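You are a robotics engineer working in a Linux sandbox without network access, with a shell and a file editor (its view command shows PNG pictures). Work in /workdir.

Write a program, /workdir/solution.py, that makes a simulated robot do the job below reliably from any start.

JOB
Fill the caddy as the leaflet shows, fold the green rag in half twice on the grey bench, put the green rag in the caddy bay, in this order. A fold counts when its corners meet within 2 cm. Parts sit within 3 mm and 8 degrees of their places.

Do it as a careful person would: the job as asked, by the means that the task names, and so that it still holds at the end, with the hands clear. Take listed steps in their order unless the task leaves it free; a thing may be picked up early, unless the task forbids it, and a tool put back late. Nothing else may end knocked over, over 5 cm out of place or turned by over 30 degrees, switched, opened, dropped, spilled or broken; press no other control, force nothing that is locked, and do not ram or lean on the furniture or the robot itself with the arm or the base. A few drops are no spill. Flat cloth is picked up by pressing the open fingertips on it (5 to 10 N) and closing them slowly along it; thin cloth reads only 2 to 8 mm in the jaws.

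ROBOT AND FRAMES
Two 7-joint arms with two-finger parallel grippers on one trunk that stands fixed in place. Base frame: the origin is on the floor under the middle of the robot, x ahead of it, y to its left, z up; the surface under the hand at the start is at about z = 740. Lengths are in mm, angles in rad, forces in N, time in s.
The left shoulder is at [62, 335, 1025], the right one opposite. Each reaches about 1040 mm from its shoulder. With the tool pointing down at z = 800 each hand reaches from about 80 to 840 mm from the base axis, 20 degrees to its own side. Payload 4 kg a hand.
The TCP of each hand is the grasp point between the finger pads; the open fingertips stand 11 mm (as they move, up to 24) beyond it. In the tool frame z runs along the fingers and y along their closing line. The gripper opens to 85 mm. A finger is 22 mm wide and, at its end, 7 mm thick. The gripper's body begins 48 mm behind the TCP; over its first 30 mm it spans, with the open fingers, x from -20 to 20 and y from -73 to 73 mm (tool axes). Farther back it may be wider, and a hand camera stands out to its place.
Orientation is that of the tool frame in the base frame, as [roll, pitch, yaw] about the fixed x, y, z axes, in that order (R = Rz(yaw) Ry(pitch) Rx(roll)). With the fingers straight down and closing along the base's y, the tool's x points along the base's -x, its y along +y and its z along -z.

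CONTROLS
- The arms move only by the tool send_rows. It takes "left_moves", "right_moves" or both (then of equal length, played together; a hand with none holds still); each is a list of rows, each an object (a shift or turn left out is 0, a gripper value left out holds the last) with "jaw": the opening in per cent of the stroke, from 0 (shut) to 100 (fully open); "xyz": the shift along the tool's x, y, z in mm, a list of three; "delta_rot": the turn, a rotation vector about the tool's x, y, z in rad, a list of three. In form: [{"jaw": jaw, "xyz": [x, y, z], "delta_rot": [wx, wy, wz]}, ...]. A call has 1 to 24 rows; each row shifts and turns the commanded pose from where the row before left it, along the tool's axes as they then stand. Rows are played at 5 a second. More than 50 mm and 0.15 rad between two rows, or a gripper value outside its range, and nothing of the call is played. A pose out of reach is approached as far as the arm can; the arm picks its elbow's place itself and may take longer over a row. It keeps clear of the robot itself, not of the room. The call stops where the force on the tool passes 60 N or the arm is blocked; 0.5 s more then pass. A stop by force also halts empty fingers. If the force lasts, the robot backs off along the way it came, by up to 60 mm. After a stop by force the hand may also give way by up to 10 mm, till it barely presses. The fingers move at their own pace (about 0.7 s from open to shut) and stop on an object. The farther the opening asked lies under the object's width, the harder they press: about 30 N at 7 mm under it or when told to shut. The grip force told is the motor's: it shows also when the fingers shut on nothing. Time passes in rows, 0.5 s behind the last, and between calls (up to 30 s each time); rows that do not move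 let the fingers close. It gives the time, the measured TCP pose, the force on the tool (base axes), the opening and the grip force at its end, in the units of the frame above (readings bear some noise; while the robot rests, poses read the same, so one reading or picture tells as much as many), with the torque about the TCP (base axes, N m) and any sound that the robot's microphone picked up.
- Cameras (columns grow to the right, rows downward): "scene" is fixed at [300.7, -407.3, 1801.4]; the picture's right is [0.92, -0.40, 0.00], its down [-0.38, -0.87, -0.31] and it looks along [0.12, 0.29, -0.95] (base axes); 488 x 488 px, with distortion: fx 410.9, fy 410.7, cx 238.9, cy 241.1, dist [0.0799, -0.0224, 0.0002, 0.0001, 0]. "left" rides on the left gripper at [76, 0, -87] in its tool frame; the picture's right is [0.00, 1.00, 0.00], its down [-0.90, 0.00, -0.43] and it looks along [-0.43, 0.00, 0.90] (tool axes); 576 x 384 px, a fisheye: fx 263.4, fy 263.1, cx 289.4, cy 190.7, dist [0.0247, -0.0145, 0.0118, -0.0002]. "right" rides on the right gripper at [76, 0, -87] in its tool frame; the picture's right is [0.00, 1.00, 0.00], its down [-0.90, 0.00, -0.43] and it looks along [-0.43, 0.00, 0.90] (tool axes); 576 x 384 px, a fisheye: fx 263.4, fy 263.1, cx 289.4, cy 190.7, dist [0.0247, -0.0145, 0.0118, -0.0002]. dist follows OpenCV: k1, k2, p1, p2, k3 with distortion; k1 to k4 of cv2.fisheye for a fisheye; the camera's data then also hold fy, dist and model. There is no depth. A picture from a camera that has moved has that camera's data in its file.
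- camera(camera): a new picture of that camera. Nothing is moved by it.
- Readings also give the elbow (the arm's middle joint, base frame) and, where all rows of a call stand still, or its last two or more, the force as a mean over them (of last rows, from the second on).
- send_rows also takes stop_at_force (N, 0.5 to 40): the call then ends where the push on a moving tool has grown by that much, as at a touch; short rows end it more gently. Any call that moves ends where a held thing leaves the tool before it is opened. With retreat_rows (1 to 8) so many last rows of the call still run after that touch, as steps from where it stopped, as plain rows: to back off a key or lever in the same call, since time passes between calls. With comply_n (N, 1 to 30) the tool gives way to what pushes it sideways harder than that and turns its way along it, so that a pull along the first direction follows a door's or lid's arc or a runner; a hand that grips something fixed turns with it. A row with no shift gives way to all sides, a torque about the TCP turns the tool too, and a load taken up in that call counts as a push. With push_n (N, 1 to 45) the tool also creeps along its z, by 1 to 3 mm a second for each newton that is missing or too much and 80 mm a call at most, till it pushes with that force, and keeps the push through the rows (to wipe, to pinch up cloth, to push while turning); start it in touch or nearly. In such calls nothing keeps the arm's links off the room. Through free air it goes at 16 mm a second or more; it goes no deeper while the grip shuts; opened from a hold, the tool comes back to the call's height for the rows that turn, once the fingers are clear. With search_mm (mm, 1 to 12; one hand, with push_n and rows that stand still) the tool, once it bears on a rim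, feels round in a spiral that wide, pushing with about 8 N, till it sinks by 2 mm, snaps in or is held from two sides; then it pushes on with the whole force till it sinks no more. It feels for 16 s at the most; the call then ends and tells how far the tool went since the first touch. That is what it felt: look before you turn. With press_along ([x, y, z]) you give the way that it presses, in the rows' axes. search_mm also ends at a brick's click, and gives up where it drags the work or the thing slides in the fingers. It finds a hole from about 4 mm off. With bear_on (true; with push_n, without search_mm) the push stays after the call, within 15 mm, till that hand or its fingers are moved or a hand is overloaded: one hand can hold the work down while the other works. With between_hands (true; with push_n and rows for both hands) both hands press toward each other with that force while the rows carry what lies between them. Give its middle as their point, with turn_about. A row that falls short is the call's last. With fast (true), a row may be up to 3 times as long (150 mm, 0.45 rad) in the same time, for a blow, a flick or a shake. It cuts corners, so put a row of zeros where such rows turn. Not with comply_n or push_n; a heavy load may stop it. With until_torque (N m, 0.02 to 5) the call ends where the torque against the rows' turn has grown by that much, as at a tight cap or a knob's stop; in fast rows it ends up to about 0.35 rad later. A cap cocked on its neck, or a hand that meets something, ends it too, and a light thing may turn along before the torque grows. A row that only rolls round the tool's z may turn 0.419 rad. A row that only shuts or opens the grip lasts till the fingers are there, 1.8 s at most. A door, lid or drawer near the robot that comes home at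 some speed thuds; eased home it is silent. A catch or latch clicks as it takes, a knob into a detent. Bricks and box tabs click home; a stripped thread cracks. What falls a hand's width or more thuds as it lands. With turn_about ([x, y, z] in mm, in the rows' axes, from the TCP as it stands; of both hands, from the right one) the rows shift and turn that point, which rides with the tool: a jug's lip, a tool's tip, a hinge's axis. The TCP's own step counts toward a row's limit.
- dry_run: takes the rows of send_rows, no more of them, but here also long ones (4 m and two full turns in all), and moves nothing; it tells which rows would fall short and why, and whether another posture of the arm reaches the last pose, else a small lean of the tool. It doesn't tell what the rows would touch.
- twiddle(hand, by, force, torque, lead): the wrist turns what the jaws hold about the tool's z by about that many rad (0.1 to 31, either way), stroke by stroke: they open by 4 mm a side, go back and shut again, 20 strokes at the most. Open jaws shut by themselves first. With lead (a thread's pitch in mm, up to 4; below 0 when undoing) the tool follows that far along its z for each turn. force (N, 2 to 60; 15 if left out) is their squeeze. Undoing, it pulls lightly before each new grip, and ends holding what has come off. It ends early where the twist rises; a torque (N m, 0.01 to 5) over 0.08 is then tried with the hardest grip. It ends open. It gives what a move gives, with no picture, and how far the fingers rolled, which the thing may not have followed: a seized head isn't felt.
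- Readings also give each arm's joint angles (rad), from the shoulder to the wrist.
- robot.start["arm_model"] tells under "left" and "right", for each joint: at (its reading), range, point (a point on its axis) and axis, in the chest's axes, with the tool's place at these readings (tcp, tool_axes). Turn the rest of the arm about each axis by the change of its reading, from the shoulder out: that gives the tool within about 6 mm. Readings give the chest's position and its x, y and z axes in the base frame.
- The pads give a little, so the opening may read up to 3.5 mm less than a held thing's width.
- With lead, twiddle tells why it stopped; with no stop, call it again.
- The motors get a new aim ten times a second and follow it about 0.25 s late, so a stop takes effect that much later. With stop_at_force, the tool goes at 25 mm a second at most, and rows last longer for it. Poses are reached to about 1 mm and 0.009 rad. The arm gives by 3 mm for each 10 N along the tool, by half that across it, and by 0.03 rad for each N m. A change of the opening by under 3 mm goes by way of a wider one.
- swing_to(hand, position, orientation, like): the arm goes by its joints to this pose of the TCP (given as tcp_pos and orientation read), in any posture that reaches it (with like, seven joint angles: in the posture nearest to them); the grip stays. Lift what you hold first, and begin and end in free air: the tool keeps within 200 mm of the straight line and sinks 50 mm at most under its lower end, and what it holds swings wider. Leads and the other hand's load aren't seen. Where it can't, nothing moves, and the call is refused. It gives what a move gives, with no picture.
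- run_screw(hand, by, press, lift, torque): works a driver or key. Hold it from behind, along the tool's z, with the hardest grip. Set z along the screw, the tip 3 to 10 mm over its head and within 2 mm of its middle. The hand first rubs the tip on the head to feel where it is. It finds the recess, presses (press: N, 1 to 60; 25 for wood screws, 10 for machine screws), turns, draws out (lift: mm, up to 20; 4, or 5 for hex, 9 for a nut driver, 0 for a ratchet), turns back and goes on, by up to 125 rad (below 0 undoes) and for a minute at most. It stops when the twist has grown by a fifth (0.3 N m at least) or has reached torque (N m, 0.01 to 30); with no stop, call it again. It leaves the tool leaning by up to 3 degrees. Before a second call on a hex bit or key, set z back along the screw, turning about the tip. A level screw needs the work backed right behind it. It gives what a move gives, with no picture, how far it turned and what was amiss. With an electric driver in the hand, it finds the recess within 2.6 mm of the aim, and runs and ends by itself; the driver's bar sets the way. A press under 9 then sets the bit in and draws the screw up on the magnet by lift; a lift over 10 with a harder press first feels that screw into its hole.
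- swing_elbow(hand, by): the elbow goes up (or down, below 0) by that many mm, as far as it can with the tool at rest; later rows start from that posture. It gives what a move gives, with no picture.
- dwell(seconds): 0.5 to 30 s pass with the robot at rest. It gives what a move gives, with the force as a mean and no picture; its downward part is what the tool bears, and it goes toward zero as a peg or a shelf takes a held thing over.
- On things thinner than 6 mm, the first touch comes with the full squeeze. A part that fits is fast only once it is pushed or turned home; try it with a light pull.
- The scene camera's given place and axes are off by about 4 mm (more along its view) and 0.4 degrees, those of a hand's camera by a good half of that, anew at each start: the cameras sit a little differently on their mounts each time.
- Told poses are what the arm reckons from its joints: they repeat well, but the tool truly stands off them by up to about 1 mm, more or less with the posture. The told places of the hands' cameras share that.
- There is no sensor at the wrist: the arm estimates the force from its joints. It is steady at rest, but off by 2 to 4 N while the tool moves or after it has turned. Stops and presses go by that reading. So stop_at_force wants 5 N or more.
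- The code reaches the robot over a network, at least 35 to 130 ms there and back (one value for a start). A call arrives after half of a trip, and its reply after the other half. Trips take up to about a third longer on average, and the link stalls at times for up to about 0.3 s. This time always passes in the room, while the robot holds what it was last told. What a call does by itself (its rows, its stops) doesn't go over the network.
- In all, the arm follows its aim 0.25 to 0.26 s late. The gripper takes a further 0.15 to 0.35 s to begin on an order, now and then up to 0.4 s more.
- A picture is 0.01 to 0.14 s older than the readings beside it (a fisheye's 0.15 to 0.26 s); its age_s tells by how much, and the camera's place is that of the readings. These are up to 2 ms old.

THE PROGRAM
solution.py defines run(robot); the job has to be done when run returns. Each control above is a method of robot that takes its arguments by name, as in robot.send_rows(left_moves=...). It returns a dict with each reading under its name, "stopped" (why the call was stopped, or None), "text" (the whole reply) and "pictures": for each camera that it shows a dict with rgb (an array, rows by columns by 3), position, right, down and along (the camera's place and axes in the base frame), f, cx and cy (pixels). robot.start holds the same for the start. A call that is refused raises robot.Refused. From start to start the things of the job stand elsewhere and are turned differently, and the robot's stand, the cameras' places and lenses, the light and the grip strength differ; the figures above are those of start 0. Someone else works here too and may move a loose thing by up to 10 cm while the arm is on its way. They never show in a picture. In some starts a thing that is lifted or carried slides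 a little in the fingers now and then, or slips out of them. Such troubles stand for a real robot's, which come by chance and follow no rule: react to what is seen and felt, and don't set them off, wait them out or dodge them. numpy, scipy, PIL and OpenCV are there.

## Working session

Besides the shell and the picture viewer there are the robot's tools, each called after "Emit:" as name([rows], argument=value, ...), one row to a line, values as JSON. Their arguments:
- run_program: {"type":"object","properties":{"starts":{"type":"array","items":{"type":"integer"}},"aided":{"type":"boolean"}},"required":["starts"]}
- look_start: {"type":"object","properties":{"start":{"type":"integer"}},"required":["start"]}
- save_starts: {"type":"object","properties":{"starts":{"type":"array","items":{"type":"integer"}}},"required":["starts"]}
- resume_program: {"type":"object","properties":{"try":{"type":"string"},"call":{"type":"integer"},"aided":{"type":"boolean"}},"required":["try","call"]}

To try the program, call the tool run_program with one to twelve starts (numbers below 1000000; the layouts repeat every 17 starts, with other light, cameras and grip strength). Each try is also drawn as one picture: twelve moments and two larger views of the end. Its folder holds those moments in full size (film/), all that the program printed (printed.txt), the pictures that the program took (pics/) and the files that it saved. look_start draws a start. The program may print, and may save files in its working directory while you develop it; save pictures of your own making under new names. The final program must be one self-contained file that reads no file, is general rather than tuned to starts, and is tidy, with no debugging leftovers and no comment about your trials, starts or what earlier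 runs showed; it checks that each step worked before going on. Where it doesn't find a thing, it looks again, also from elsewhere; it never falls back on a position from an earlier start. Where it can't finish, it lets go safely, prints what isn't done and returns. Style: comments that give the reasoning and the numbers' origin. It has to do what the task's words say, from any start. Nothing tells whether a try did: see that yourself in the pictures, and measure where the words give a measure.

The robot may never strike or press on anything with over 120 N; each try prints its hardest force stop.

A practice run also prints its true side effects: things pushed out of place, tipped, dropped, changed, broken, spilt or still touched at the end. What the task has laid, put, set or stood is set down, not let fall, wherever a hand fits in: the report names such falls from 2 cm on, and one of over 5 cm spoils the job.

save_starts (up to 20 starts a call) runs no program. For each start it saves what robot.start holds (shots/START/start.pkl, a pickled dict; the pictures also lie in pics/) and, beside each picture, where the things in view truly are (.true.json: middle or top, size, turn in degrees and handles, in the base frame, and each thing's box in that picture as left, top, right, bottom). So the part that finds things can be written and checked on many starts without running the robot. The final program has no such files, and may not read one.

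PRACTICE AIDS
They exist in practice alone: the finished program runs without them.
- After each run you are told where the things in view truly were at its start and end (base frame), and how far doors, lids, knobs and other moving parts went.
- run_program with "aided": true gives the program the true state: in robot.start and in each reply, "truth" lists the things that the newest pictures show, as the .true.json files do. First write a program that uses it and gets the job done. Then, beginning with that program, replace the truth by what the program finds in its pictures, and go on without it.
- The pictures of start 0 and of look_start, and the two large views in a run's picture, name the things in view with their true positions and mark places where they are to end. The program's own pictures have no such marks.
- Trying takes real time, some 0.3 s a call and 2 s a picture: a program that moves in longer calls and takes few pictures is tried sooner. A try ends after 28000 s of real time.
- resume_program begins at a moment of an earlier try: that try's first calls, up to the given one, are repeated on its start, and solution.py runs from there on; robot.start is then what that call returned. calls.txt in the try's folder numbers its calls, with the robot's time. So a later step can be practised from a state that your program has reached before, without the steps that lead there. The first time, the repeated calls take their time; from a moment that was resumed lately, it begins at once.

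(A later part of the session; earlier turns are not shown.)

```bash
cd /workdir/dev; sed -n 340,660p p50_rag.py
```

```text
    HELD, MANY = 1.4, 3.7

    def __init__(self, rig, site):
        self.rig, self.site = rig, site
        self.left, self.right = rig.hands
        # The free part of the bench, left of the caddy and not too near the left shoulder.
        self.near = max(site.front + 35, 330)
        self.low, self.high = site.caddy.left, site.left
        self.mid = min(self.low + 235, (self.low + self.high) / 2 + 5)

    # -- moves

    def see(self, x, y, distance, room=170):
        """Look down with the left hand's camera; the right hand makes so much room."""
        left, right = self.left, self.right
        for hand in (right, left):
            if hand.tip[2] < 800:
                self.rise([hand], 810 - hand.tip[2])
        aside = right.tip_at(np.array([self.near + 60, max(self.low - room, -520), 1050]), 0.6, jaw=60)
        if norm(right.p - aside.p) > 20:
            right.go(right.shifted(UP * max(930 - right.tip[2], 0) - 20 * LEFT), aside)
        view = left.aim(np.array([x, y, BENCH]), distance, 0.0)
        left.go(left.shifted(UP * max(900 - left.tip[2], 0), jaw=60), view)
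        return Sheet(left.look())

    def take(self, *holds, push=7, count=10):
        """Close on the cloth and lift it a little; gives what the jaws then read."""
        rig = self.rig
        rig.go({h.hand: [h.hand.tip_at(h.p + 220 * UP, h.side, jaw=h.width, tilt=h.leaning["tilt"]),
                         h.hand.tip_at(h.p + 30 * UP, h.side, **h.leaning),
                         Goal(h.tcp, h.R, speed=60)] for h in holds}, touching=["bench"])
        rig.send({h.hand: [{"jaw": 100 * h.width / Hand.STROKE}] * 3 for h in holds}, push_n=push)
        rig.send({h.hand: h.closing(count) for h in holds}, push_n=push)
        self.rise([h.hand for h in holds], 18, 70)
        rig.send({h.hand: [{"jaw": 0}] for h in holds})
        widths = [hold.hand.width for hold in holds]
        if min(widths) < self.HELD:
            raise Trouble("the fingers missed the cloth")
        return widths

    def rise(self, hands, by, speed=150):
        self.rig.go({hand: [hand.shifted(by * UP, speed)] for hand in hands}, touching=["bench"])

    def let_go(self, *hands, sweep=None):
        """Open and rise; a sweep first tips the standing crease over."""
        self.rig.send({hand: [{"jaw": 30 if sweep is not None else 45}] for hand in hands})
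        shift = 2 * UP + (0 if sweep is None else 40 * sweep)
        self.rig.go({hand: [hand.shifted(shift, 80), hand.shifted(shift + 70 * UP)] for hand in hands},
                    touching=["bench"])

    def slip_off(self, hand):
        """Open a little and draw a slanted hand back from under the flap that it holds."""
        hand.grip(13)
        back = -40 * hand.R[:, 2]
        hand.go(hand.shifted(back, 50), hand.shifted(back + 60 * UP), touching=["bench", "bay"])

    @staticmethod
    def apart(span):
        """The lean that keeps the hands' bodies clear of each other at a span."""
        return float(np.interp(span, [90, 200], [0.36, 0.0]))

    def abreast(self, span, *places, left_at=None):
        """Both hands, `span` apart across the robot, through (x, height, speed).

        From where they stand they wheel round their middle, so the span is kept.
        """
        left, right = self.left, self.right
        y = max(self.mid, self.low + 50 + span / 2) if left_at is None else left_at - span / 2
        stops = [(np.array([x, y, BENCH + z]), np.pi / 2, speed) for x, z, speed in places]
        middle, angle = (left.tip + right.tip) / 2, angle_of(left.tip - right.tip)
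        for t in np.linspace(1, 0, int(abs(angle - np.pi / 2) / 0.4) + 2)[1:-1]:
            stops.insert(0, (middle + t * (stops[-len(places)][0] - middle),
                             angle + t * (np.pi / 2 - angle), places[0][2]))
        self.rig.go({hand: [hand.tip_at(p + way * span / 2 * heading(side), side, speed,
                                        tilt=toward(-way * heading(side), self.apart(span)))
                            for p, side, speed in stops]
                     for hand, way in ((left, 1), (right, -1))}, touching=["bench"])

    def lay_out(self, hang, start, left_at=None):
        """Lift what both hands hold, draw it taut and lay it down trailing.

        The hands go forward a little faster than down, so that the lower edge
        is drawn back flat as it lands.
        """
        rig, left, right = self.rig, self.left, self.right
        span = max(norm(left.tip - right.tip) - 10, 88)
        self.rise(rig.hands, 70)
        self.abreast(span, (start + 20, hang + 55, 180))
        pull = [{"xyz": (left.R.T @ LEFT * 10).tolist()}] * int((390 - span) / 10 + 1)
        taut = rig.send({left: pull}, stop_at_force=5.5)
        span = max(norm(left.tip - right.tip) - 7, 88)
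        if not taut or min(left.width, right.width) < 0.6:
            raise Trouble("the rag slipped")
        self.abreast(span, (start - 15, hang + 40, 150), left_at=left_at)
        rig.wait(1.0)
        self.abreast(span, (start - 5, hang + 15, 120), (start + hang + 30, 13, 120), left_at=left_at)

    def on_bench(self, p):
        return p[0] > self.site.front + 25 and p[1] < self.high - 25

    def across(self, a, b):
        """Pinches for both hands at two points, with the pleats on their line.

        The left arm can reach over the right one, but not the other way round.
        """
        a, b = sorted((a, b), key=lambda p: -p @ heading(1.0))
        e, lean = unit(a - b), self.apart(norm(a - b))
        if e @ heading(1.0) < 0.2 or norm(a - b) < 90 or not (self.on_bench(a) and self.on_bench(b)):
            raise Blocked("the two places do not suit the hands")
        return Hold(self.left, a, e, tilt=toward(-e, lean)), Hold(self.right, b, e, tilt=toward(e, lean))

    # -- spreading

    def draw_out(self, sheet, attempt):
        """Hang the heap from one of its ends and lay it out across the robot."""
        left = self.left
        ways = [heading(2.4 * (attempt + k)) for k in range(8)]  # a new end each time
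        for p, inward in map(sheet.end, ways):
            with contextlib.suppress(Blocked):
                if self.on_bench(p + 32 * inward):
                    self.take(Hold(left, p + 32 * inward, inward))
                    break
        else:
            raise Trouble("no end of the rag can be taken")
        # The rag hangs up to 350 mm long; on a narrow bench it is laid askew.
        way = heading(np.arcsin(np.clip((self.high - self.low - 80) / 350, 0.5, 0.98)))
        end = np.array([self.near + 60 + 340 * way[0], min(self.mid + 160, self.high - 50), BENCH])
        over = np.array([self.near + 110, self.mid, 960])
        left.go(left.shifted(30 * UP + 30 * unit(over - left.tip), 100), left.tip_at(over),
                left.tip_at(end - 330 * way + 375 * UP, angle_of(way)), touching=["bench"])
        self.rig.wait(0.8)
        left.go(left.tip_at(end - 310 * way + 310 * UP), left.tip_at(end + 25 * UP, speed=150))
        self.let_go(left)

    def choices(self, sheet, ends):
        """Pairs of places to hang the rag from, the best first.

        Hung from a whole edge, the cloth is flat. Hung from one thread it falls
        into square flaps, which bare longer threads and at last an edge. Where
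        no thread shows, two far ends at least draw the heap apart.
        """
        for first, last in sheet.runs():
            e = unit(sheet.along(last) - sheet.along(first))
            a, b = sheet.inset(first, 1, e), sheet.inset(last, -1, e)
            if a is not None and b is not None and sheet.free_edge(first, last):
                yield "edge", a, b
        for a, b in sorted(sheet.threads(), key=lambda pair: -sheet.promise(*pair)):
            yield "thread", a, b
        pairs = [(sheet.end(heading(angle)), sheet.end(-heading(angle))) for angle in np.arange(0, 3, 0.5)]
        for (p, u), (q, v) in sorted(pairs, key=lambda pair: -norm(pair[0][0] - pair[1][0])):
            if ends and norm(p - q) > 180:
                yield "ends", p + 34 * u, q + 34 * v

    def rehang(self, sheet, ends):
        """Hang the rag from the best two places that the hands can take; tells their kind."""
        for kind, a, b in self.choices(sheet, ends):
            try:
                self.take(*self.across(a, b))
            except Blocked:
                continue
            self.lay_out(245, self.near - 10)
            self.let_go(self.left, self.right)
            return kind
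        return None

    def spread(self):
        """Work the rag flat; gives the holds on its middle line."""
        kind = None
        for attempt in range(30):
            try:
                sheet = self.see(self.near + 155, self.mid, 510)
                for run in sheet.runs():
                    ends = sheet.midline(*run)
                    if ends:
                        with contextlib.suppress(Blocked):
                            return self.middle_holds(*ends)
                kind = self.rehang(sheet, ends=kind != "ends")
                if kind is None:
                    self.draw_out(sheet, attempt)
            except Trouble as trouble:
                self.recover(trouble)
        raise Trouble("the rag could not be spread")

    def recover(self, trouble):
        """Set down whatever the hands hold, on the free part of the bench."""
        print("rag:", trouble)
        rig = self.rig
        high = [hand for hand in rig.hands if 0.5 < hand.width < 15 and hand.tip[2] > BENCH + 60]
        for hand in rig.hands:
            if hand not in high:
                hand.grip(45)
        with contextlib.suppress(Trouble):
            if len(high) == 2:
                self.abreast(max(norm(self.left.tip - self.right.tip) - 10, 88), (self.near + 230, 20, 150))
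            elif high:
                hand, way = high[0], high[0] is self.left
                down = np.array([self.near + 200, self.mid + (90 if way else -90), BENCH + 30])
                hand.go(hand.tip_at(at_height(down, hand.tip[2]) - 120 * AHEAD), hand.tip_at(down, speed=150))
        for hand in high:
            hand.grip(45)

    # -- folding

    def middle_holds(self, a, b):
        e = unit(b - a)
        # The half that lands first goes round the outside of the bend and comes
        # out some mm short, so it is given that much more.
        shift = np.cross(UP, e) * np.sign(np.cross(UP, e)[0]) * -3
        return self.across(a + 20 * e + shift, b - 20 * e + shift)

    def fold_once(self, holds):
        """Lift the flat cloth by its middle line: the halves hang side by side."""
        self.take(*holds)
        self.lay_out(RAG / 2 - self.PLEAT, self.site.front + 50, left_at=self.high + 5)
        self.let_go(self.left, self.right, sweep=AHEAD)

    def half(self):
        """The once-folded rag: sheet, middle, and the way along the crease."""
        sheet = self.see(self.site.front + 150, self.high - 100, 300, room=600)
        middle, axis, long, short, filled = sheet.rectangle()
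        if not (RAG - 20 < long < RAG + 10 and RAG / 2 - 16 < short < RAG / 2 + 11 and filled > 0.9):
            raise Trouble(f"the first fold came out {long:.0f} by {short:.0f} mm")
        return sheet, middle, axis * np.sign(axis[1])

    def take_overhang(self, edge, out):
        """Grip the cloth that juts over the bench at `edge`, one finger from below.

        On the bench a fingertip rides over the lowest layer; here it gets under all.
        """
        left, side, width = self.left, angle_of(np.cross(out, UP)), 80.0
        jut = edge[1] - self.high

        def goal(y, z, width, speed):  # for the tip of the lower pad
            pad = at_height(edge, BENCH + z) + (y - jut) * out
            pose = left.least_lean(lambda R: pad - R @ [0, -width / 2, finger_length(width)], side,
                                   along=side, tilt=toward(-out, 0.9))
            return Goal(*pose, jaw=width, speed=speed)

        under = -0.8 * jut - 16  # the slanted pad then passes beneath the cloth's edge
        left.go(goal(jut + 22, 170, width, 200), goal(jut + 22, 30, width, 200),
                goal(jut + 22, under, width, 100))
        left.go(goal(11, under, width, 50), goal(6, 2, width, 50),
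                *[goal(5, 2, w, 50) for w in np.linspace(width, 0, 11)[1:]], touching=["bench"])
        left.grip(0)
        if left.width < self.HELD:
            raise Trouble("the fingers missed the rag's end")

    def rolled(self, point, way, roll, side, speed=90):
        """The goal for the left fingertips at a point, with the wrist tipped along a way."""
        return self.left.tip_at(point, side, speed, along=side, tilt=toward(-way, roll))

    def fold_again(self):
        """Carry the half's left end over onto the right one.

        It is first drawn out so far that the new crease comes to jut over the
        bench's side: only there can all four layers be gripped as they lie.
        """
        left = self.left
        sheet, middle, e = self.half()
        n = np.cross(e, UP)
        free, taken = (sheet.near_corner(middle + way * RAG / 2 * e - RAG / 4 * n, way * e, n) for way in (-1, 1))
        # The pale hem lies outside the green that was measured, at one end or the other.
        hem = LINE * (sheet.hem(free + 115 * n, free + 5 * n) > 0.45)
        self.take_overhang(taken + ACROSS * n, e)
        side, across, length = left.side, (left.tip - taken) @ n, (left.tip - free) @ e + hem
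        origin = at_height(left.tip + e * (self.high - left.tip[1]) / e[1], BENCH)

        def at(y, z, roll, speed=90):
            return self.rolled(origin + y * e + z * UP, e, roll, side, speed)

        left.go(at(15, 35, 0.7), at(DRAW, 95, 0.3), at(60, 108, 0.1), at(self.JUT + 10, 110, 0.0), touching=["bench"])
        guess = origin + (self.JUT - RAG / 2) * e - across * n
        free = Sheet(left.look()).near_corner(guess, -e, n)
        print('FREE',free,guess,corners(self.rig).tolist())
        origin = at_height(free, BENCH) + across * n + (RAG - length - hem) * e
        left.go(at(88, 98, -0.3), at(38, 62, -0.8), at(6, 36, -0.9), at(-LAST, 19, -0.9), touching=["bench"])
        self.slip_off(left)

    def quarter(self):
        sheet = self.see(self.site.front + 150, self.high - 50, 280, room=600)
        middle, axis, long, short, filled = sheet.rectangle()
        if not (short > RAG / 2 - 20 and long < RAG / 2 + 14 and filled > 0.88):
            raise Trouble(f"the second fold came out {long:.0f} by {short:.0f} mm")
        return sheet, middle, axis

    # -- stowing

    def bay_goals(self, way, side, hang):
        """Down behind the bay's wall, and along a way over it and across the bay, the rag trailing."""
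        def at(x, z, roll=0.0, speed=90):
            return self.rolled(self.site.caddy.bay + x * way + z * UP, way, roll, side, speed)

        return [at(-125, hang + 170, speed=160), at(-125, hang + 12, speed=130), at(-85, hang + 5),
                at(-40, hang - 22, BROLL / 3), at(15, 48, BROLL), at(hang - RAG / 4 + 8, 18, BROLL)]

    def stow(self):
        """Take the folded rag by its last crease and lay it in the bay."""
        left = self.left
        sheet, middle, axis = self.quarter()
        out = min((axis, -axis, np.cross(UP, axis), np.cross(axis, UP)), key=lambda u: -u[1])
        self.take_overhang(sheet.border(middle + RAG / 4 * out, out, 40), out)
        hang = (left.tip - sheet.border(middle - RAG / 4 * out, -out, 40)) @ out
        left.go(self.rolled(left.tip + 55 * UP, out, 0.6, left.side), left.tip_at(left.tip + 300 * UP),
                touching=["bench"])
        ways = sorted((heading(self.site.caddy.yaw + k * np.pi / 2) for k in (1, -1)), key=lambda u: u @ heading(-0.5))
        for flip, way in itertools.product((-1, 1), ways):
            with contextlib.suppress(Blocked):
                goals = self.bay_goals(way, angle_of(way) + flip * np.pi / 2, hang)
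                self.rig.rows({left: goals}, touching=["bay"])
                break
        else:
            raise Trouble("the hand does not fit into the bay")
        left.go(*goals[:2])
        self.rig.wait(1.0)
        left.go(*goals[2:], touching=["bay"])
        self.slip_off(left)
```

```bash
cd /workdir/dev; cat p38_site.py; cat dbg.py dbg_rag.py t_site.py t_stow.py t_rag.py t_parts.py mk.sh
```

```text
# ---------------------------------------------------------------- the site

class Site:
    """The bench and what stands on it, as the hands' cameras find them."""

    def __init__(self, rig):
        self.rig, self.solids = rig, rig.room.solids
        self.parts = [Part(name) for name in SHAPES]
        self.caddy = None
        self.filled = []  # names of the parts that sit in their holes

    def survey(self):
        rig = self.rig
        for hand in rig.hands:
            self.go_home(hand)
        left, right = rig.left.look(), rig.right.look()
        self.find_bench(left, right)
        self.find_caddy(right)
        views = self.overview()
        self.find_leaflet(views)
        self.calibrate(rig.right, [right] + views)
        self.go_home(rig.right, -450)
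        self.calibrate(rig.left, [left])
        self.go_home(rig.left)
        self.find_bench(left, right)

    def go_home(self, hand, y=None):
        """High over the bench's middle, elbow up and the camera facing ahead."""
        y = (300 if hand is self.rig.left else -300) if y is None else y
        hand.travel(hand.tip_at(np.array([450.0, y, 1060.0]), 0.0), jaw=Hand.STROKE)
        q = hand.posture(hand.p, hand.R)
        if q is not None and np.abs(q - hand.q).max() > 0.8:
            self.rig.call("swing_to", hand=hand.name, position=hand.p.tolist(),
                          orientation=hand.read("orientation").tolist(), like=q.tolist())

    def looks(self, hand, places, distance, sides):
        """Views of places (behind the bench's front, y), as far as the hand can take them."""
        for x, y in places:
            with contextlib.suppress(Blocked):
                yield hand.view(np.array([self.front + x, y, BENCH]), distance, sides)

    def find_bench(self, left, right):
        """Each edge is sought outwards from under the hands."""
        self.front = 440 - bench_edge(left, np.array([440, 80, BENCH]), -AHEAD, 300 * LEFT)
        self.left = 300 + bench_edge(left, np.array([self.front + 15, 300, BENCH]), LEFT, 200 * AHEAD)
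        self.wall = -480 - bench_edge(right, np.array([self.front + 15, -480, BENCH]), -LEFT, 280 * AHEAD)
        # The bench is 830 mm deep; a table as high adjoins it from 245 mm behind its front.
        self.solids.update({
            "bench": [Box([self.front + 415, (self.left + self.wall) / 2, BENCH - 40],
                          [830, self.left - self.wall, 40])],
            "next table": [Box([self.front + 645, self.left + 405, BENCH - 40], [800, 800, 40])],
            "wall": [Box([700, self.wall - 50, 0], [2000, 100, 2500])]})

    def set_caddy(self, R, t):
        self.caddy = Caddy(R, t)
        self.solids.update(self.caddy.solids())
        for part in self.parts:
            if part.name in self.filled:
                part.foot, part.axis = self.caddy.seat(part.name), UP
                self.note(part)

    def find_caddy(self, *views):
        """Find the caddy anywhere on the bench: in the views given, else in new ones.

        The holes tell its ends apart. Once those are known, its outline will do.
        """
        shape, yaws = Caddy.shape(), np.arange(60) * np.pi / 30
        if self.caddy:
            shape, yaws = Caddy.shape(Caddy.HOLES), self.caddy.yaw + np.arange(-10, 11) * np.pi / 30
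        fresh = self.looks(self.rig.right, ((200, -120), (130, -20), (300, -260)), 430, (0.0, 0.7, -0.7))
        for view in itertools.chain(views, fresh):
            seen, R, t = hunt([view], shape, np.array([self.front + 240, -100, 0]), (210, 330), yaws)
            if seen > 0.55:
                return self.set_caddy(R, t)
        raise Trouble("the caddy is not in view")

    def track_caddy(self, view):
        """Follow the caddy's small shifts; tells whether it is still there."""
        _, R, t = settle([view], Caddy.shape(self.filled), self.caddy.R, self.caddy.t)
        there = evidence([view], Caddy.shape(Caddy.HOLES), R, t)[0] > 0.35
        if there:
            self.set_caddy(R, t)
        return there

    def overview(self, sides=(0.0, 0.7, -0.7)):
        """Four views of the bench's right half; the last ones also show the leaflet's foot."""
        y = self.caddy.t[1]
        places = ((110, y - 170), (110, self.wall + 180), (310, self.wall + 180), (340, y - 130))
        return list(self.looks(self.rig.right, places, 410, sides))

    def find_leaflet(self, views):
        fresh = self.looks(self.rig.right, ((380, -150), (380, -300)), 480, (0.0, 0.7, -0.7))
        for group in itertools.chain([views], ([view] for view in fresh)):
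            seen, R, t = hunt(group, leaflet_shape(), np.array([self.front + 400, -200, 0]), (160, 300),
                              np.linspace(-0.7, 0.7, 23))
            if seen > 0.4:
                leaning = R @ axes_along(LEAFLET_UP)
                self.solids["leaflet"] = [Box(t + 20 * leaning[:, 0], [40, 420, 297], leaning),
                                          Box(t + 120 * R[:, 0], [150, 420, 100], R)]
                return
        raise Trouble("the leaflet is not in view")

    def calibrate(self, hand, views):
        """Find how a camera sits on its mount: only then do all its views of the caddy agree.

        The views turn and shift, as turning about one point would leave the camera's roll open.
        """
        for distance, side, y in ((300, -1.4, 40), (220, 1.4, -40)):
            target = self.caddy.point(-100, y, Caddy.DECK)
            views = views + [hand.view(target, distance, hand.bearing(target) + side * np.array([1, 0.6, 0]))]
        R, t = self.caddy.R, self.caddy.t

        def pose(x):
            for view in views:
                view.remount(x[3:])
            return turn(UP * x[2]) @ R, t + [x[0], x[1], 0]

        # The task tells the mounts' errors: some 2 mm, more along the view, and 0.25 degrees.
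        shape = Caddy.shape(self.filled)
        x = fit(views, shape, pose, np.array([10, 10, 0.1, 3, 3, 5, 0.004, 0.004, 0.004]), (7, 5, 3, 2))
        if min(evidence([view], shape, *pose(x))[0] for view in views[-2:]) < 0.4:
            raise Trouble("the caddy has moved between two pictures")
        hand.mount = x[3:]
        self.set_caddy(*pose(x))

    def note(self, part):
        """Enter a part, as it now stands, among the obstacles."""
        self.solids[part.name] = [] if part.foot is None else part.solids()

    def seated(self, part, *views):
        """Whether a part shows in its hole, which leaves it no room to be 3 mm or 8 degrees off."""
        places = [lattice(self.caddy.seat(part.name) + z * UP, 2, 1) for z in (-1.5, 0, 1.5)]
        return search(views, part.shape.sunk(), [np.eye(3)], np.vstack(places), 2)[0] > 0.3

    def spot_parts(self, parts, views, near=None):
        """Find parts in some views; the grey bottle comes last, as its cap is like the others'."""
        def allowed(points):
            taken = [solid.distance(points) < 6 for name in (*SHAPES, "leaflet")
                     for solid in self.solids.get(name, [])]
            return (((near or self.solids["bench"][0]).distance(points * [1, 1, 0] + BENCH * UP) < 25)
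                    & (points[..., 0] < self.front + 560) & ~np.any(taken, axis=0))

        for part in parts:
            self.solids.pop(part.name, None)
        for part in sorted(parts, key=lambda part: part.name == "grey bottle"):
            part.find(views, allowed, self.caddy)
            if part.seen > Part.SEEN:
                self.note(part)

    def find_parts(self):
        """Find all loose parts. Doubtful ones get a closer look, missing ones a look from elsewhere."""
        hand, parts = self.rig.right, [part for part in self.parts if part.name not in self.filled]
        for attempt, sides in enumerate(((0.0, 0.7, -0.7), (1.4, 0.7, 0.0), (-1.4, -0.7, 0.0))):
            views = self.overview(sides)
            if attempt:
                places = ((300, self.caddy.t[1] + 80), (110, self.caddy.t[1] + 80))
                views += self.looks(hand, places, 410, sides)
            elif not self.track_caddy(views[0]):
                self.find_caddy(*views[:1])
            self.spot_parts(parts, views)
            if "board" not in self.solids:
                self.find_board(views)
            for part in parts:
                if part.foot is not None and part.seen < Part.SURE:
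                    place = [part.middle[:2] - [self.front, 0]]
                    close = [view for side in (-1, 1) for view in self.looks(
                        hand, place, 300, hand.bearing(part.foot) + side * np.array([1.2, 0.6, 0]))]
                    self.spot_parts([part], close or views, Rod(at_height(part.middle, BENCH), UP, 1, 55))
            parts = [part for part in parts if part.seen <= Part.SEEN]
            for part in parts:
                part.foot = None
            if not parts:
                return

    def find_board(self, views):
        """The brush starts in a socket near the middle of the bottle board."""
        brush = next(part for part in self.parts if part.name == "brush")
        if brush.seen > Part.SEEN:
            seen, R, t = hunt(views, board_shape(), brush.foot, 15, np.arange(30) * np.pi / 30)
            self.solids["board"] = [Box(t, [190, 130, Part.BOARD], R)] * (seen > 0.4)
            self.solids["socket"] = [Rod(brush.foot, UP, 18, 10)]

    def free_spots(self, near):
        """Bare places on the bench to set a part down, the nearest first."""
        spots = lattice(np.array([self.front + 280, self.wall + 330, BENCH]), (215, 240), 24)
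        others = [solid for name, solids in self.solids.items() if name != "bench" for solid in solids]
        spots = spots[np.min([solid.distance(spots + 5 * UP) for solid in others], axis=0) > 48]
        return spots[np.argsort(np.linalg.norm(spots - near, axis=1))]


# ---- development hooks (not part of the final program)
import time as _time, pickle as _pickle, json as _json, traceback as _tb
_T0=_time.time()
np.set_printoptions(precision=1,suppress=True,linewidth=200)
_N=[0]; _K=[0]; _TRUTH={}
_oldcall=Rig.call
_LOG=open('log.jsonl','w'); _OUT=open('out.txt','w'); _print=print
def print(*a,**k): _print(*a,file=_OUT,flush=True)
def _call(self,control,**a):
    _N[0]+=1
    rep=_oldcall(self,control,**a)
    for t in rep.get('truth') or []: _TRUTH[t['name']]=t
    if rep.get('stopped') and 'as was asked' not in rep['stopped']: print(f'  !{_N[0]} STOP',rep['stopped'][:160])
    if control=='send_rows':
        extra=[k+': '+str(v) for k,v in rep.items() if not k.startswith(('head pan','left_','right_','chest','truth','pictures','text','stopped','clock')) and 'joints allow' not in k and not k.startswith(('stop','hardest'))]
        if extra: print(f'  !{_N[0]}',[e.replace('approached as far as the arm can','').replace('(1 is at the shoulder)','')[:200] for e in extra])
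    rec={k:v for k,v in rep.items() if k not in('pictures','text')}
    rec['n']=_N[0]; rec['control']=control; rec['real']=round(_time.time()-_T0,1)
    rec['args']={k:v for k,v in a.items() if not k.endswith('_moves')}
    if control=='camera':
        _K[0]+=1; _pickle.dump((rep['pictures'][a['camera']],rep.get('truth'),{**{k:v for k,v in self.readings.items() if k.startswith(('left_','right_'))},'mount':getattr(self,a['camera']).mount if a['camera']!='scene' else None}),open(f"v{_K[0]:03d}_{_N[0]}{a['camera'][0]}.pkl",'wb'))
    _LOG.write(_json.dumps(rec,default=str)+'\n'); _LOG.flush()
    return rep
Rig.call=_call
_oldinit=Rig.__init__
def _init(self,robot): _pickle.dump({k:v for k,v in robot.start.items() if k!='pictures'},open('start.pkl','wb')); _oldinit(self,robot)
Rig.__init__=_init
def T(rig,name):
    for t in rig.readings.get('truth') or []: _TRUTH[t['name']]=t
    return _TRUTH.get(name)
def note(rig,*a): print(f"[{_N[0]} v{_K[0]} t={rig.readings['clock']:.0f}]",*a)
def corners(rig):
    t=T(rig,'green rag'); return np.array(t['own_corners']) if t else None
def spread4(rig):
    c=corners(rig); d=np.linalg.norm(c[:,None,:2]-c[None,:,:2],axis=2); o=np.argsort(c[:,2]); r=(c-c.mean(0)).round().astype(int)
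    return f"max {d.max():.0f} x {r[:,0].tolist()} y {r[:,1].tolist()} z {(c[:,2]-740).astype(int).tolist()}"
def hook(cls,name,after=None,before=None):
    old=getattr(cls,name)
    def new(self,*a,**k):
        if before: before(self,*a,**k)
        r=old(self,*a,**k)
        if after: after(self,r,*a,**k)
        return r
    setattr(cls,name,new)
def _take(s,r,*holds,**k):
    c=corners(s.rig); out=[]
    for h in holds:
        w=h.hand.width
        d=np.linalg.norm(c-h.hand.tip,axis=1); out.append(f"{h.hand.name[0].upper()} w{w} c{d.argmin()}@{d.min():.0f}")
    if len(holds)==2: out.append(f"d{norm(holds[0].p-holds[1].p):.0f}")
    note(s.rig,'take',*out)
hook(RagWork,'take',_take)
hook(RagWork,'lay_out',lambda s,r,hang,start,**k: note(s.rig,f'laid z{(corners(s.rig)[:,2]-740).astype(int).tolist()} span {norm(s.left.tip-s.right.tip):.0f} open {T(s.rig,"green rag")["lies_open"]}',s.left.width,s.right.width))
hook(RagWork,'draw_out',before=lambda s,*a: note(s.rig,'draw_out'))
def _half(s,r):
    c=corners(s.rig); o=np.argsort(c[:,1]); out=[]
    top=s.__dict__.get('_near')
    for i,j in (o[:2],o[2:]):
        if top is not None and j in top: i,j=j,i
        out.append((c[i]-c[j])[:2].astype(int).tolist())
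    s._order=o
    note(s.rig,'HALF top-bottom',out,'z',(c[:,2]-740).astype(int).tolist(),np.round(r[0].rectangle()[2:],2))
hook(RagWork,'half',_half)
def _once(s,holds):
    ends=[h.p for h in holds]
    c=corners(s.rig); o=np.argsort(c[:,0])[:2]; s._near=list(o); e=unit(ends[1]-ends[0]); n=np.cross(UP,e); n*=np.sign(n[0])
    note(s.rig,'FOLD1 line at',sorted(round(float((ends[np.argmin([norm(p-c[i]) for p in ends])]-c[i])@n),1) for i in o),'z',(c[:,2]-740).astype(int).tolist())
hook(RagWork,'fold_once',before=_once)
hook(RagWork,'rehang',lambda s,r,*a,**k: r is not None and note(s.rig,r))
def _f2(s):
    c=corners(s.rig); o=s._order
    return f"moved-fixed {(c[o[:2]].mean(0)-c[o[2:]].mean(0)).round().astype(int).tolist()} "+spread4(s.rig)
hook(RagWork,'slip_off',lambda s,r,h: note(s.rig,'off',_f2(s)),lambda s,h: note(s.rig,'held',h.width,_f2(s)))
hook(RagWork,'quarter',lambda s,r: note(s.rig,'QUARTER',np.round(r[0].rectangle()[2:],2),_f2(s)))
def _stowed(s,r):
    t=T(s.rig,'green rag'); note(s.rig,'STOWED',spread4(s.rig),'centre',np.array(t['centre'])-s.site.caddy.bay,t.get('size'),t['lies_open'])
hook(RagWork,'stow',_stowed)
_LAY=[[725, -20, 492, -81, -95, 811, -142, -83], [775, -70, 553, -85, 72, 873, -187, -80], [775, -70, 552, 28, 104, 870, -170, -71], [675, -170, 438, -218, 102, 762, -254, -90], [625, -20, 414, -33, 79, 701, -119, -96], [775, -170, 495, -194, 78, 813, -254, -79], [775, -70, 551, -118, -97, 847, -185, -100], [725, -120, 503, -161, 74, 818, -218, -100], [775, -120, 525, -154, 66, 852, -236, -95], [725, -120, 487, -159, 96, 739, -217, -86], [675, -220, 469, -215, -79, 762, -331, -86], [775, -120, 535, -97, -99, 825, -234, -91], [725, -70, 489, -94, 72, 779, -157, -92], [625, -70, 386, -133, 111, 710, -179, -76], [775, -170, 512, -195, -91, 857, -284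, -96], [775, -70, 530, -130, 178, 853, -194, -90], [775, -120, 547, -159, -97, 853, -209, -107]]
def virtual_fill(site):
    site.filled=list(SHAPES); site.set_caddy(site.caddy.R,site.caddy.t)
def true_site(rig,k):
    bx,by,cx,cy,ca,lx,ly,la=_LAY[k]; site=Site(rig)
    site.front,site.left,site.wall=bx-415,by+620,by-620
    site.solids.update({"bench":[Box([bx,by,700],[830,1240,40])],"wall":[Box([700,site.wall-50,0],[2000,100,2500])],"next table":[Box([site.front+645,site.left+405,700],[800,800,40])]})
    site.set_caddy(turn(UP*np.radians(ca)),np.array([cx,cy,740.])); virtual_fill(site)
    R=turn(UP*np.radians(la+90)); f=np.array([lx,ly,740.])-R[:,0]*67; leaning=R@axes_along(LEAFLET_UP)
    site.solids["leaflet"]=[Box(f+20*leaning[:,0],[40,420,297],leaning),Box(f+120*R[:,0],[150,420,100],R)]
    return site
LAST,BROLL,ACROSS,DRAW=VAR[:4]
def run(robot):
    robot.start.setdefault('arm_model',ARM)
    rig=Rig(robot)
    try:
        site=true_site(rig,15); w=RagWork(rig,site)
        hook(RagWork,'take_overhang',lambda s,r,*a,**k: note(rig,'taken',s.left.width,corners(rig)-s.left.tip))
        w.fold_again(); w.stow(); site.go_home(rig.left); rig.left.look(); note(rig,'END',spread4(rig))
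    except Trouble as e: note(rig,'TROUBLE',e)
    except Exception: print(_tb.format_exc()[-900:])
_rng=np.random.default_rng()
FIRST_SHIFT=float(_rng.choice([2,4])); SECOND_SHIFT=float(_rng.choice([2,4])); SECOND_IN=float(_rng.choice([0,12])); SECOND_W=float(_rng.choice([48,60])); SECOND_PUSH=9; SECOND_N=20; SECOND_ROLL=0.7
class Site:
    def __init__(s,rig):
        c=T(rig,'paint caddy'); b=None
        b=T(rig,'grey bench')
        if b is None:
            rig.left.look(); rig.right.look(); b=T(rig,'grey bench')
        top=b['top'] if b else [725,-120]
        s.front,s.left=top[0]-415,top[1]+620; s.c=c; a=np.radians(c['yaw']); o=at_height(c['centre'],740)
        rm=rig.room.solids; rm['bench']=[Box([top[0],top[1],700],[830,1240,40])]; rm['caddy']=[Box(o,[330,210,34],a)]
        P=lambda x,y:o+heading(a)*x+heading(a+np.pi/2)*y
        rm['bottles']=[Rod(P(-138,y),UP,84,13) for y in(-66,0,66)]; rm['brush']=[Rod(P(-57,-6),UP,147,5)]
        l=T(rig,'paint caddy leaflet')
        if l: rm['leaflet']=[Box(at_height(l['centre'],740),l['size'],np.radians(l['yaw']))]
    def caddy_left(s):
        a=np.radians(s.c['yaw']); return s.c['centre'][1]+165*abs(np.sin(a))+105*abs(np.cos(a))
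def prep(rig):
    for h,y in ((rig.left,300),(rig.right,-300)):
        h.go(h.tip_at(np.array([450,y,1060.]),0.0))
        q=h.posture(h.p,h.R)
        if np.abs(q-h.q).max()>0.8: note(rig,'swing',h.q); rig.call('swing_to',hand=h.name,position=h.p.tolist(),orientation=h.read('orientation').tolist(),like=q.tolist())
def run(robot):
    rig=Rig(robot)
    try:
        prep(rig); rig.left.look(); site=Site(rig); w=RagWork(rig,site)
        note(rig,'zone',w.near,w.low,w.high,'VAR',FIRST_SHIFT,SECOND_SHIFT,SECOND_IN,SECOND_W)
        old=w.see
        def see(x,d):
            sheet=old(x,d)
            if rig.readings['clock']>400 and d>400: raise KeyboardInterrupt
            return sheet
        w.see=see
        w.fold_once(w.spread()); w.fold_again(); w.quarter()
    except Trouble as e: note(rig,'TROUBLE',e)
    except KeyboardInterrupt: note(rig,'TIME')
    except Exception: print(_tb.format_exc()[-900:])
def run(robot):
    rig=Rig(robot)
    try:
        site=Site(rig); site.survey(); w=PartWork(rig,site); w.fill(); site.go_home(rig.right); rig.right.look(); note(rig,'DONE')
    except Trouble as e: note(rig,'TROUBLE',e)
    except Exception: print(_tb.format_exc()[-900:])
#!/bin/bash
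cd /workdir/dev; cat "$@" > ../solution.py; python3 -c "import ast;ast.parse(open('/workdir/solution.py').read())"
```

```bash
cd /workdir/dev; cat p40_parts.py
```

```text
# ------------------------------------------------------- filling the caddy

class Grasp:
    """A way to hold a part across its axis.

    The tool leans by `lean` from the axis, and its fingertips stand `depth`
    beyond the axis point `height` above the foot.
    """

    def __init__(self, part, height, depth, lean):
        self.part, self.height, self.depth, self.lean = part, height, depth, lean
        self.width = 2 * part.shape.radius

    def pose(self, foot, axis, side):
        R = axes_along(axis) @ tool_down(side, self.lean)
        return foot + self.height * axis + (self.depth - finger_length(self.width)) * R[:, 2], R

    def lowest(self, foot, axis, side):
        """Height of the lowest corner of the opened fingertips."""
        R = self.pose(foot, axis, side)[1]
        return (foot[2] + self.height * axis[2] + self.depth * R[2, 2]
                - np.abs(R[2, :2]) @ [11, self.width / 2 + 15])


def along_pads(R):
    """The way up that runs along the pads, and so past what is between them."""
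    return unit(UP - R[2, 1] * R[:, 1])


class PartWork:
    """Puts the parts into their holes with the right hand."""

    # Where the pads meet each part's axis: on its full width, and clear of the 18 mm deep holes.
    HEIGHTS = {"bottle": 37.0, "brush": 90.0, "cup": 39.0, "jar": 33.0}
    PLAY = 16.0  # the fingers open so much wider than the part
    SIDES = np.arange(24) * np.pi / 12

    def __init__(self, rig, site):
        self.rig, self.site, self.hand = rig, site, rig.right
        self.grasp = None
        self.held = None  # foot and axis of the held part in the tool frame

    # -- planning

    def room_at(self, grasp, foot, axis, side):
        """A mark for a pose of the hand: its clearance there and just above, or -inf."""
        hand, (p, R) = self.hand, grasp.pose(foot, axis, side)
        lifts = (0, 35, 80)
        ease = min(hand.ease(p + z * UP, R) for z in lifts)
        if ease < 0.08:
            return -np.inf
        balls = hand.balls(p, R, grasp.width + self.PLAY, laden=False)
        # Setting a part upright later swings what is far from the fingers.
        balls[:, 3] += 0.08 * np.clip(np.linalg.norm(balls[:, :3] - p, axis=1) - 100, 0, 200)
        gap = self.rig.room.gap(balls[40:], [grasp.part.name])[0]  # fingertips are kept up by their depth
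        for z in lifts:
            if gap > 1:
                gap = min(gap, self.rig.gap({hand: balls + [*z * along_pads(R), 0]}, [grasp.part.name, "bench", "deck"])[0])
        return min(gap, 14) + 3 * min(ease, 0.5) if gap > 1 else -np.inf

    def best_side(self, grasp, foot, axis, ground):
        """The roomiest side for a grasp whose fingertips stay above a ground, as (mark, side)."""
        sides = [side for side in angle_of(axis) + self.SIDES if grasp.lowest(foot, axis, side) > ground]
        return max([(-np.inf, 0.0)] + [(self.room_at(grasp, foot, axis, side), side) for side in sides])

    def choose(self, part, leans, places):
        """The first grasp with good room at the part and at one of the places, else the roomiest.

        A place is (foot, axis, height of its ground). Gives the grasp, its side and the place.
        """
        ground = part.foot[2] - part.shape.radius * norm(part.axis[:2]) + 1
        best = (0, None)
        for lean, depth in itertools.product(leans, (11, 7, 3) + (1,) * (part.name == "brush")):
            grasp = Grasp(part, self.height(part), depth, lean)
            mark, side = self.best_side(grasp, part.foot, part.axis, ground)
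            for place in places:
                if mark > best[0]:
                    both = min(mark, self.best_side(grasp, *place)[0])
                    best = (both, (grasp, side, place)) if both > best[0] else best
                if best[0] > 7:
                    return best[1]
        return best[1]

    def slot(self, part):
        caddy = self.site.caddy
        return caddy.seat(part.name), UP, caddy.hole(part.name)[2] + 3

    def stands(self, part):
        """Places to stand a part up on the bench; the brush does not stand by itself."""
        spots = self.site.free_spots(part.foot)
        spots = spots[np.linalg.norm(spots - part.foot, axis=1) > 60 * (part.tilt < 0.06)]
        return [(spot, UP, BENCH + 3) for spot in spots[::len(spots) // 20 + 1]] * (part.name != "brush")

    def beds(self, part):
        """Places to lay a part down, crosswise to the arm: only so can it be stood up from there."""
        spots = self.site.free_spots(np.array([560, -370, BENCH]))[:120:8]
        grasps = [Grasp(part, self.height(part), 1, lean) for lean in (0.9, -0.9, 1.35, -1.35)]
        for spot, side in itertools.product(spots, (1.6, -1.6, 2.1, -2.1)):
            way = heading(self.hand.bearing(spot) + side)
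            bed = (spot + part.shape.radius * UP - part.shape.height / 2 * way, way, BENCH + 1)
            goal = self.slot(part) if part.name == "brush" else (spot, UP, BENCH + 3)
            lying = np.linspace([*bed[0], 0], [*bed[0] + part.shape.height * way, 0], 8)
            if self.rig.room.gap(lying, ["bench", part.name])[0] > part.shape.radius + 15 and any(
                    all(self.best_side(grasp, *place)[0] > 6 for place in (bed, goal)) for grasp in grasps):
                yield bed

    def height(self, part):
        """Off the middle, a part that does not stand would swing between the pads."""
        height = self.HEIGHTS[part.name.split()[-1]]
        return height if part.tilt < 0.06 or part.name == "brush" else min(height, 0.6 * part.shape.height)

    def plan(self, part):
        """Straight into the hole if the part stands; else it is first stood up on the bench.

        Gives the grasp, its side, and the place on the bench if there is one.
        """
        leans = sorted(np.arange(-1.65, 1.7, 0.15), key=abs)
        if part.tilt < 0.06 or part.name == "brush":
            choice = self.choose(part, leans, [self.slot(part)])
            if choice:
                return (*choice[:2], None)
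        choice = self.choose(part, leans[:17], self.stands(part))
        if not choice and part.tilt > 1:
            leans = [way * (np.pi / 2 + off) for off in (0, 0.25, -0.25, 0.5, -0.5, 0.7) for way in (1, -1)]
            choice = self.choose(part, leans, list(itertools.islice(self.beds(part), 8)))
        if not choice:
            raise Trouble(f"the hand finds no room to move the {part.name}")
        return choice

    # -- moves

    def creep(self, p, R, step):
        """Go straight to a pose in short rows; tells whether a touch ended that.

        The force reading jumps where the joints change their way, so a touch has to repeat itself.
        """
        last = None
        for _ in range(5):
            if not self.hand.go(Goal(p, R, speed=5 * step), touching=list(self.site.solids), stop_at_force=6):
                return False
            if last is not None and norm(self.hand.p - last) < 1.5:
                break
            last, step = self.hand.p, min(step, 2)
        return True

    def put_at(self, p, R):
        """A short move, with what it misses made up for: poses are reached to only 1 mm."""
        for _ in range(2):
            if norm(p - self.hand.p) > 0.3:
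                self.hand.go(Goal(p, R, speed=70), touching=list(self.site.solids))

    def lift(self, by):
        self.hand.go(Goal(self.hand.p + by * UP, speed=60), touching=list(self.site.solids))

    def check(self, part):
        """Measure a part again from close by."""
        slack = [4, 4, 0.01, 1e-4, 1e-4] if part.tilt < 0.06 else [2, 2, 2, 0.04, 0.04]
        views = [self.hand.look()]
        seen, foot, axis = max((part.refine(views, part.foot, axes_along(part.axis), slack, reaches)
                                for reaches in ((7, 4, 2.5), (3, 2.5))), key=lambda find: find[0])
        if seen < 0.22:
            raise Trouble(f"the {part.name} is not where it was")
        part.foot, part.axis = foot, axis

    def pick(self, grasp, side):
        hand, part, self.grasp = self.hand, grasp.part, grasp
        p, R = grasp.pose(part.foot, part.axis, side)
        top = max(part.foot[2], part.foot[2] + part.shape.height * part.axis[2]) + part.shape.radius
        above = (top + 5 - grasp.lowest(part.foot, part.axis, side)) * along_pads(R)
        hand.travel(Goal(p + above, R), jaw=grasp.width + self.PLAY)
        self.check(part)
        p, R = grasp.pose(part.foot, part.axis, side)
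        self.put_at(p + above, R)
        if self.creep(p, R, 5) and norm(hand.p - p) > 4:
            raise Trouble(f"the fingers met something beside the {part.name}")
        self.put_at(p, R)
        hand.grip(0)
        if not self.gripping():
            raise Trouble(f"the fingers missed the {part.name}")
        # The jaws have centred the part and set it square to themselves.
        flat = np.array([1, 0, 1])
        point = (part.foot + grasp.height * part.axis - hand.p) @ hand.R * flat
        axis = unit(part.axis @ hand.R * flat)
        self.hold(point - grasp.height * axis, axis)
        self.site.solids.pop(part.name)
        self.lift(28)

    def gripping(self):
        """The pads give, so the opening may read up to 3.5 mm under the part's width."""
        return -4 < self.hand.width - self.grasp.width < 2.5

    def hold(self, foot, axis):
        self.held, shape = (foot, axis), self.grasp.part.shape
        heights = np.linspace(shape.radius, shape.height - shape.radius, 6)
        self.hand.load = np.column_stack([foot + heights[:, None] * axis, np.full(6, 1.2 * shape.radius)])

    foot = property(lambda self: self.hand.p + self.hand.R @ self.held[0])

    def carrying(self, foot, axis, side):
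        """The hand's pose that brings the part, as it really is held, to a place."""
        R = self.grasp.pose(foot, axis, side)[1]
        R = turn(np.cross(R @ self.held[1], axis)) @ R
        return foot - R @ self.held[0], R

    def release(self):
        hand, part = self.hand, self.grasp.part
        if self.held:
            part.foot, part.axis = self.foot, hand.R @ self.held[1]
        hand.grip(self.grasp.width + self.PLAY - 4)
        self.grasp, self.held, hand.load = None, None, np.empty((0, 4))
        top = part.foot[2] + part.shape.height * max(part.axis[2], 0) + part.shape.radius
        self.lift(max(top + 15 - hand.tip[2], 5))
        self.site.note(part)

    def lower(self, place, side, beyond):
        """Carry the part over a place (foot, axis) and lower it till it touches."""
        foot, axis = place
        self.hand.travel(Goal(*self.carrying(foot + 35 * UP, axis, side)))
        if not self.gripping():
            raise Trouble(f"the {self.grasp.part.name} has slipped")
        self.creep(*self.carrying(foot - beyond * UP, axis, side), 2)

    def set_down(self, foot, axis, ground):
        self.lower((foot, axis), self.best_side(self.grasp, foot, axis, ground)[1], 8)
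        self.release()

    def gauge(self):
        """Measure how the part sits in the fingers: it may have slid down or swung between the pads.

        One view leaves its distance open, so its foot is first set on the bay's plain floor.
        """
        hand, grasp, bay = self.hand, self.grasp, self.site.caddy.bay
        self.lower((bay, UP), self.best_side(grasp, bay, UP, bay[2])[1], 10)
        pads, pivot = hand.R[:, 1], self.foot + grasp.height * UP
        poses = [(turn(pads * angle), at_height(pivot + shift * np.cross(UP, pads), bay[2]))
                 for angle in np.arange(-0.4, 0.41, 0.01) for shift in np.arange(-7, 7.1, 0.5)]
        poses = [(R, t - R[:, 2] * [1, 1, 0] * (pivot[2] - bay[2]) / R[2, 2]) for R, t in poses]
        R, foot = poses[np.argmax(sharpness(hand.look(), grasp.part.shape, poses, pads))]
        self.hold((foot - hand.p) @ hand.R, R[:, 2] @ hand.R)
        self.lift(10)

    def insert(self):
        """The holes are only 1 mm wider than the parts, whose feet are chamfered by 1.5 mm.

        So the first aim is by sight; after a miss the grasp is measured and the hole is felt for.
        """
        hand, site, part = self.hand, self.site, self.grasp.part
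        side = self.best_side(self.grasp, *self.slot(part))[1]
        halfway = BENCH + (Caddy.DECK + Caddy.FLOOR) / 2

        def over(height, off=0):
            return self.carrying(site.caddy.hole(part.name) + height * UP + off, UP, side)

        for offsets in ([0], [0], 1.3 * spokes(side + np.arange(4) * np.pi / 2)):
            hand.travel(Goal(*over(30)))
            if not self.gripping() or not site.track_caddy(hand.look()):
                raise Trouble(f"the {part.name} or the caddy is not where it was")
            for off in offsets:
                if not self.creep(*over(6, off), 4):
                    self.put_at(*over(6, off))
                    self.creep(*over(-26, off), 1.6)
                # Feeling round would swing the long brush between the pads.
                if halfway < self.foot[2] < BENCH + Caddy.DECK + 2 and part.name != "brush":
                    self.rig.send({hand: [{}] * 3}, push_n=8, search_mm=3,
                                  press_along=(-UP @ hand.R).tolist())
                if self.foot[2] < halfway:
                    return self.release()
                self.lift(over(7)[0][2] - hand.p[2] if len(offsets) > 1 else 25)
            if len(offsets) == 1:
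                self.gauge()
        raise Trouble(f"the {part.name} does not go into its hole")

    def deliver(self):
        """Insert the held part; after a failure, find the caddy anew and try once more."""
        try:
            self.insert()
        except Trouble as trouble:
            if not self.gripping():
                raise
            print(f"trying again: {trouble}")
            self.lift(30)
            self.site.find_caddy()
            self.insert()

    def let_go(self):
        """Free the hand after a failure: what it still holds is set down on the bench."""
        if self.held and self.gripping():
            part = self.grasp.part
            self.lift(25)
            for place in itertools.chain(self.stands(part), self.beds(part)):
                if self.best_side(self.grasp, *place)[0] > 3:
                    with contextlib.suppress(Blocked):
                        return self.set_down(*place)
            self.creep(self.hand.p + (BENCH - self.foot[2]) * UP, None, 3)
        if self.grasp:
            self.release()

    def move(self, part):
        """Take a part one step on; tells whether it then sits in its hole."""
        if part.foot is None:
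            raise Trouble(f"the {part.name} is not in view")
        if part.tilt < 0.12 and norm(part.foot - self.site.caddy.seat(part.name)) < 4:
            return True
        grasp, side, place = self.plan(part)
        self.pick(grasp, side)
        if place:
            self.set_down(*place)
            return False
        self.deliver()
        return self.site.seated(part, self.hand.look()) or self.site.seated(
            part, self.hand.view(part.middle, 280, self.hand.bearing(part.foot) + np.array([0.7, 0, -0.7])))

    def fill(self):
        """All parts in the leaflet's order. Whenever things have changed, they are looked at anew."""
        site = self.site
        site.find_parts()
        for part in site.parts:
            for _ in range(6):
                try:
                    if part.name in site.filled or self.move(part):
                        break
                except Trouble as trouble:
                    print(f"trying again: {trouble}")
                    self.let_go()
                site.find_parts()
            else:
                raise Trouble(f"the {part.name} is not in its hole")
            site.filled.append(part.name)
```

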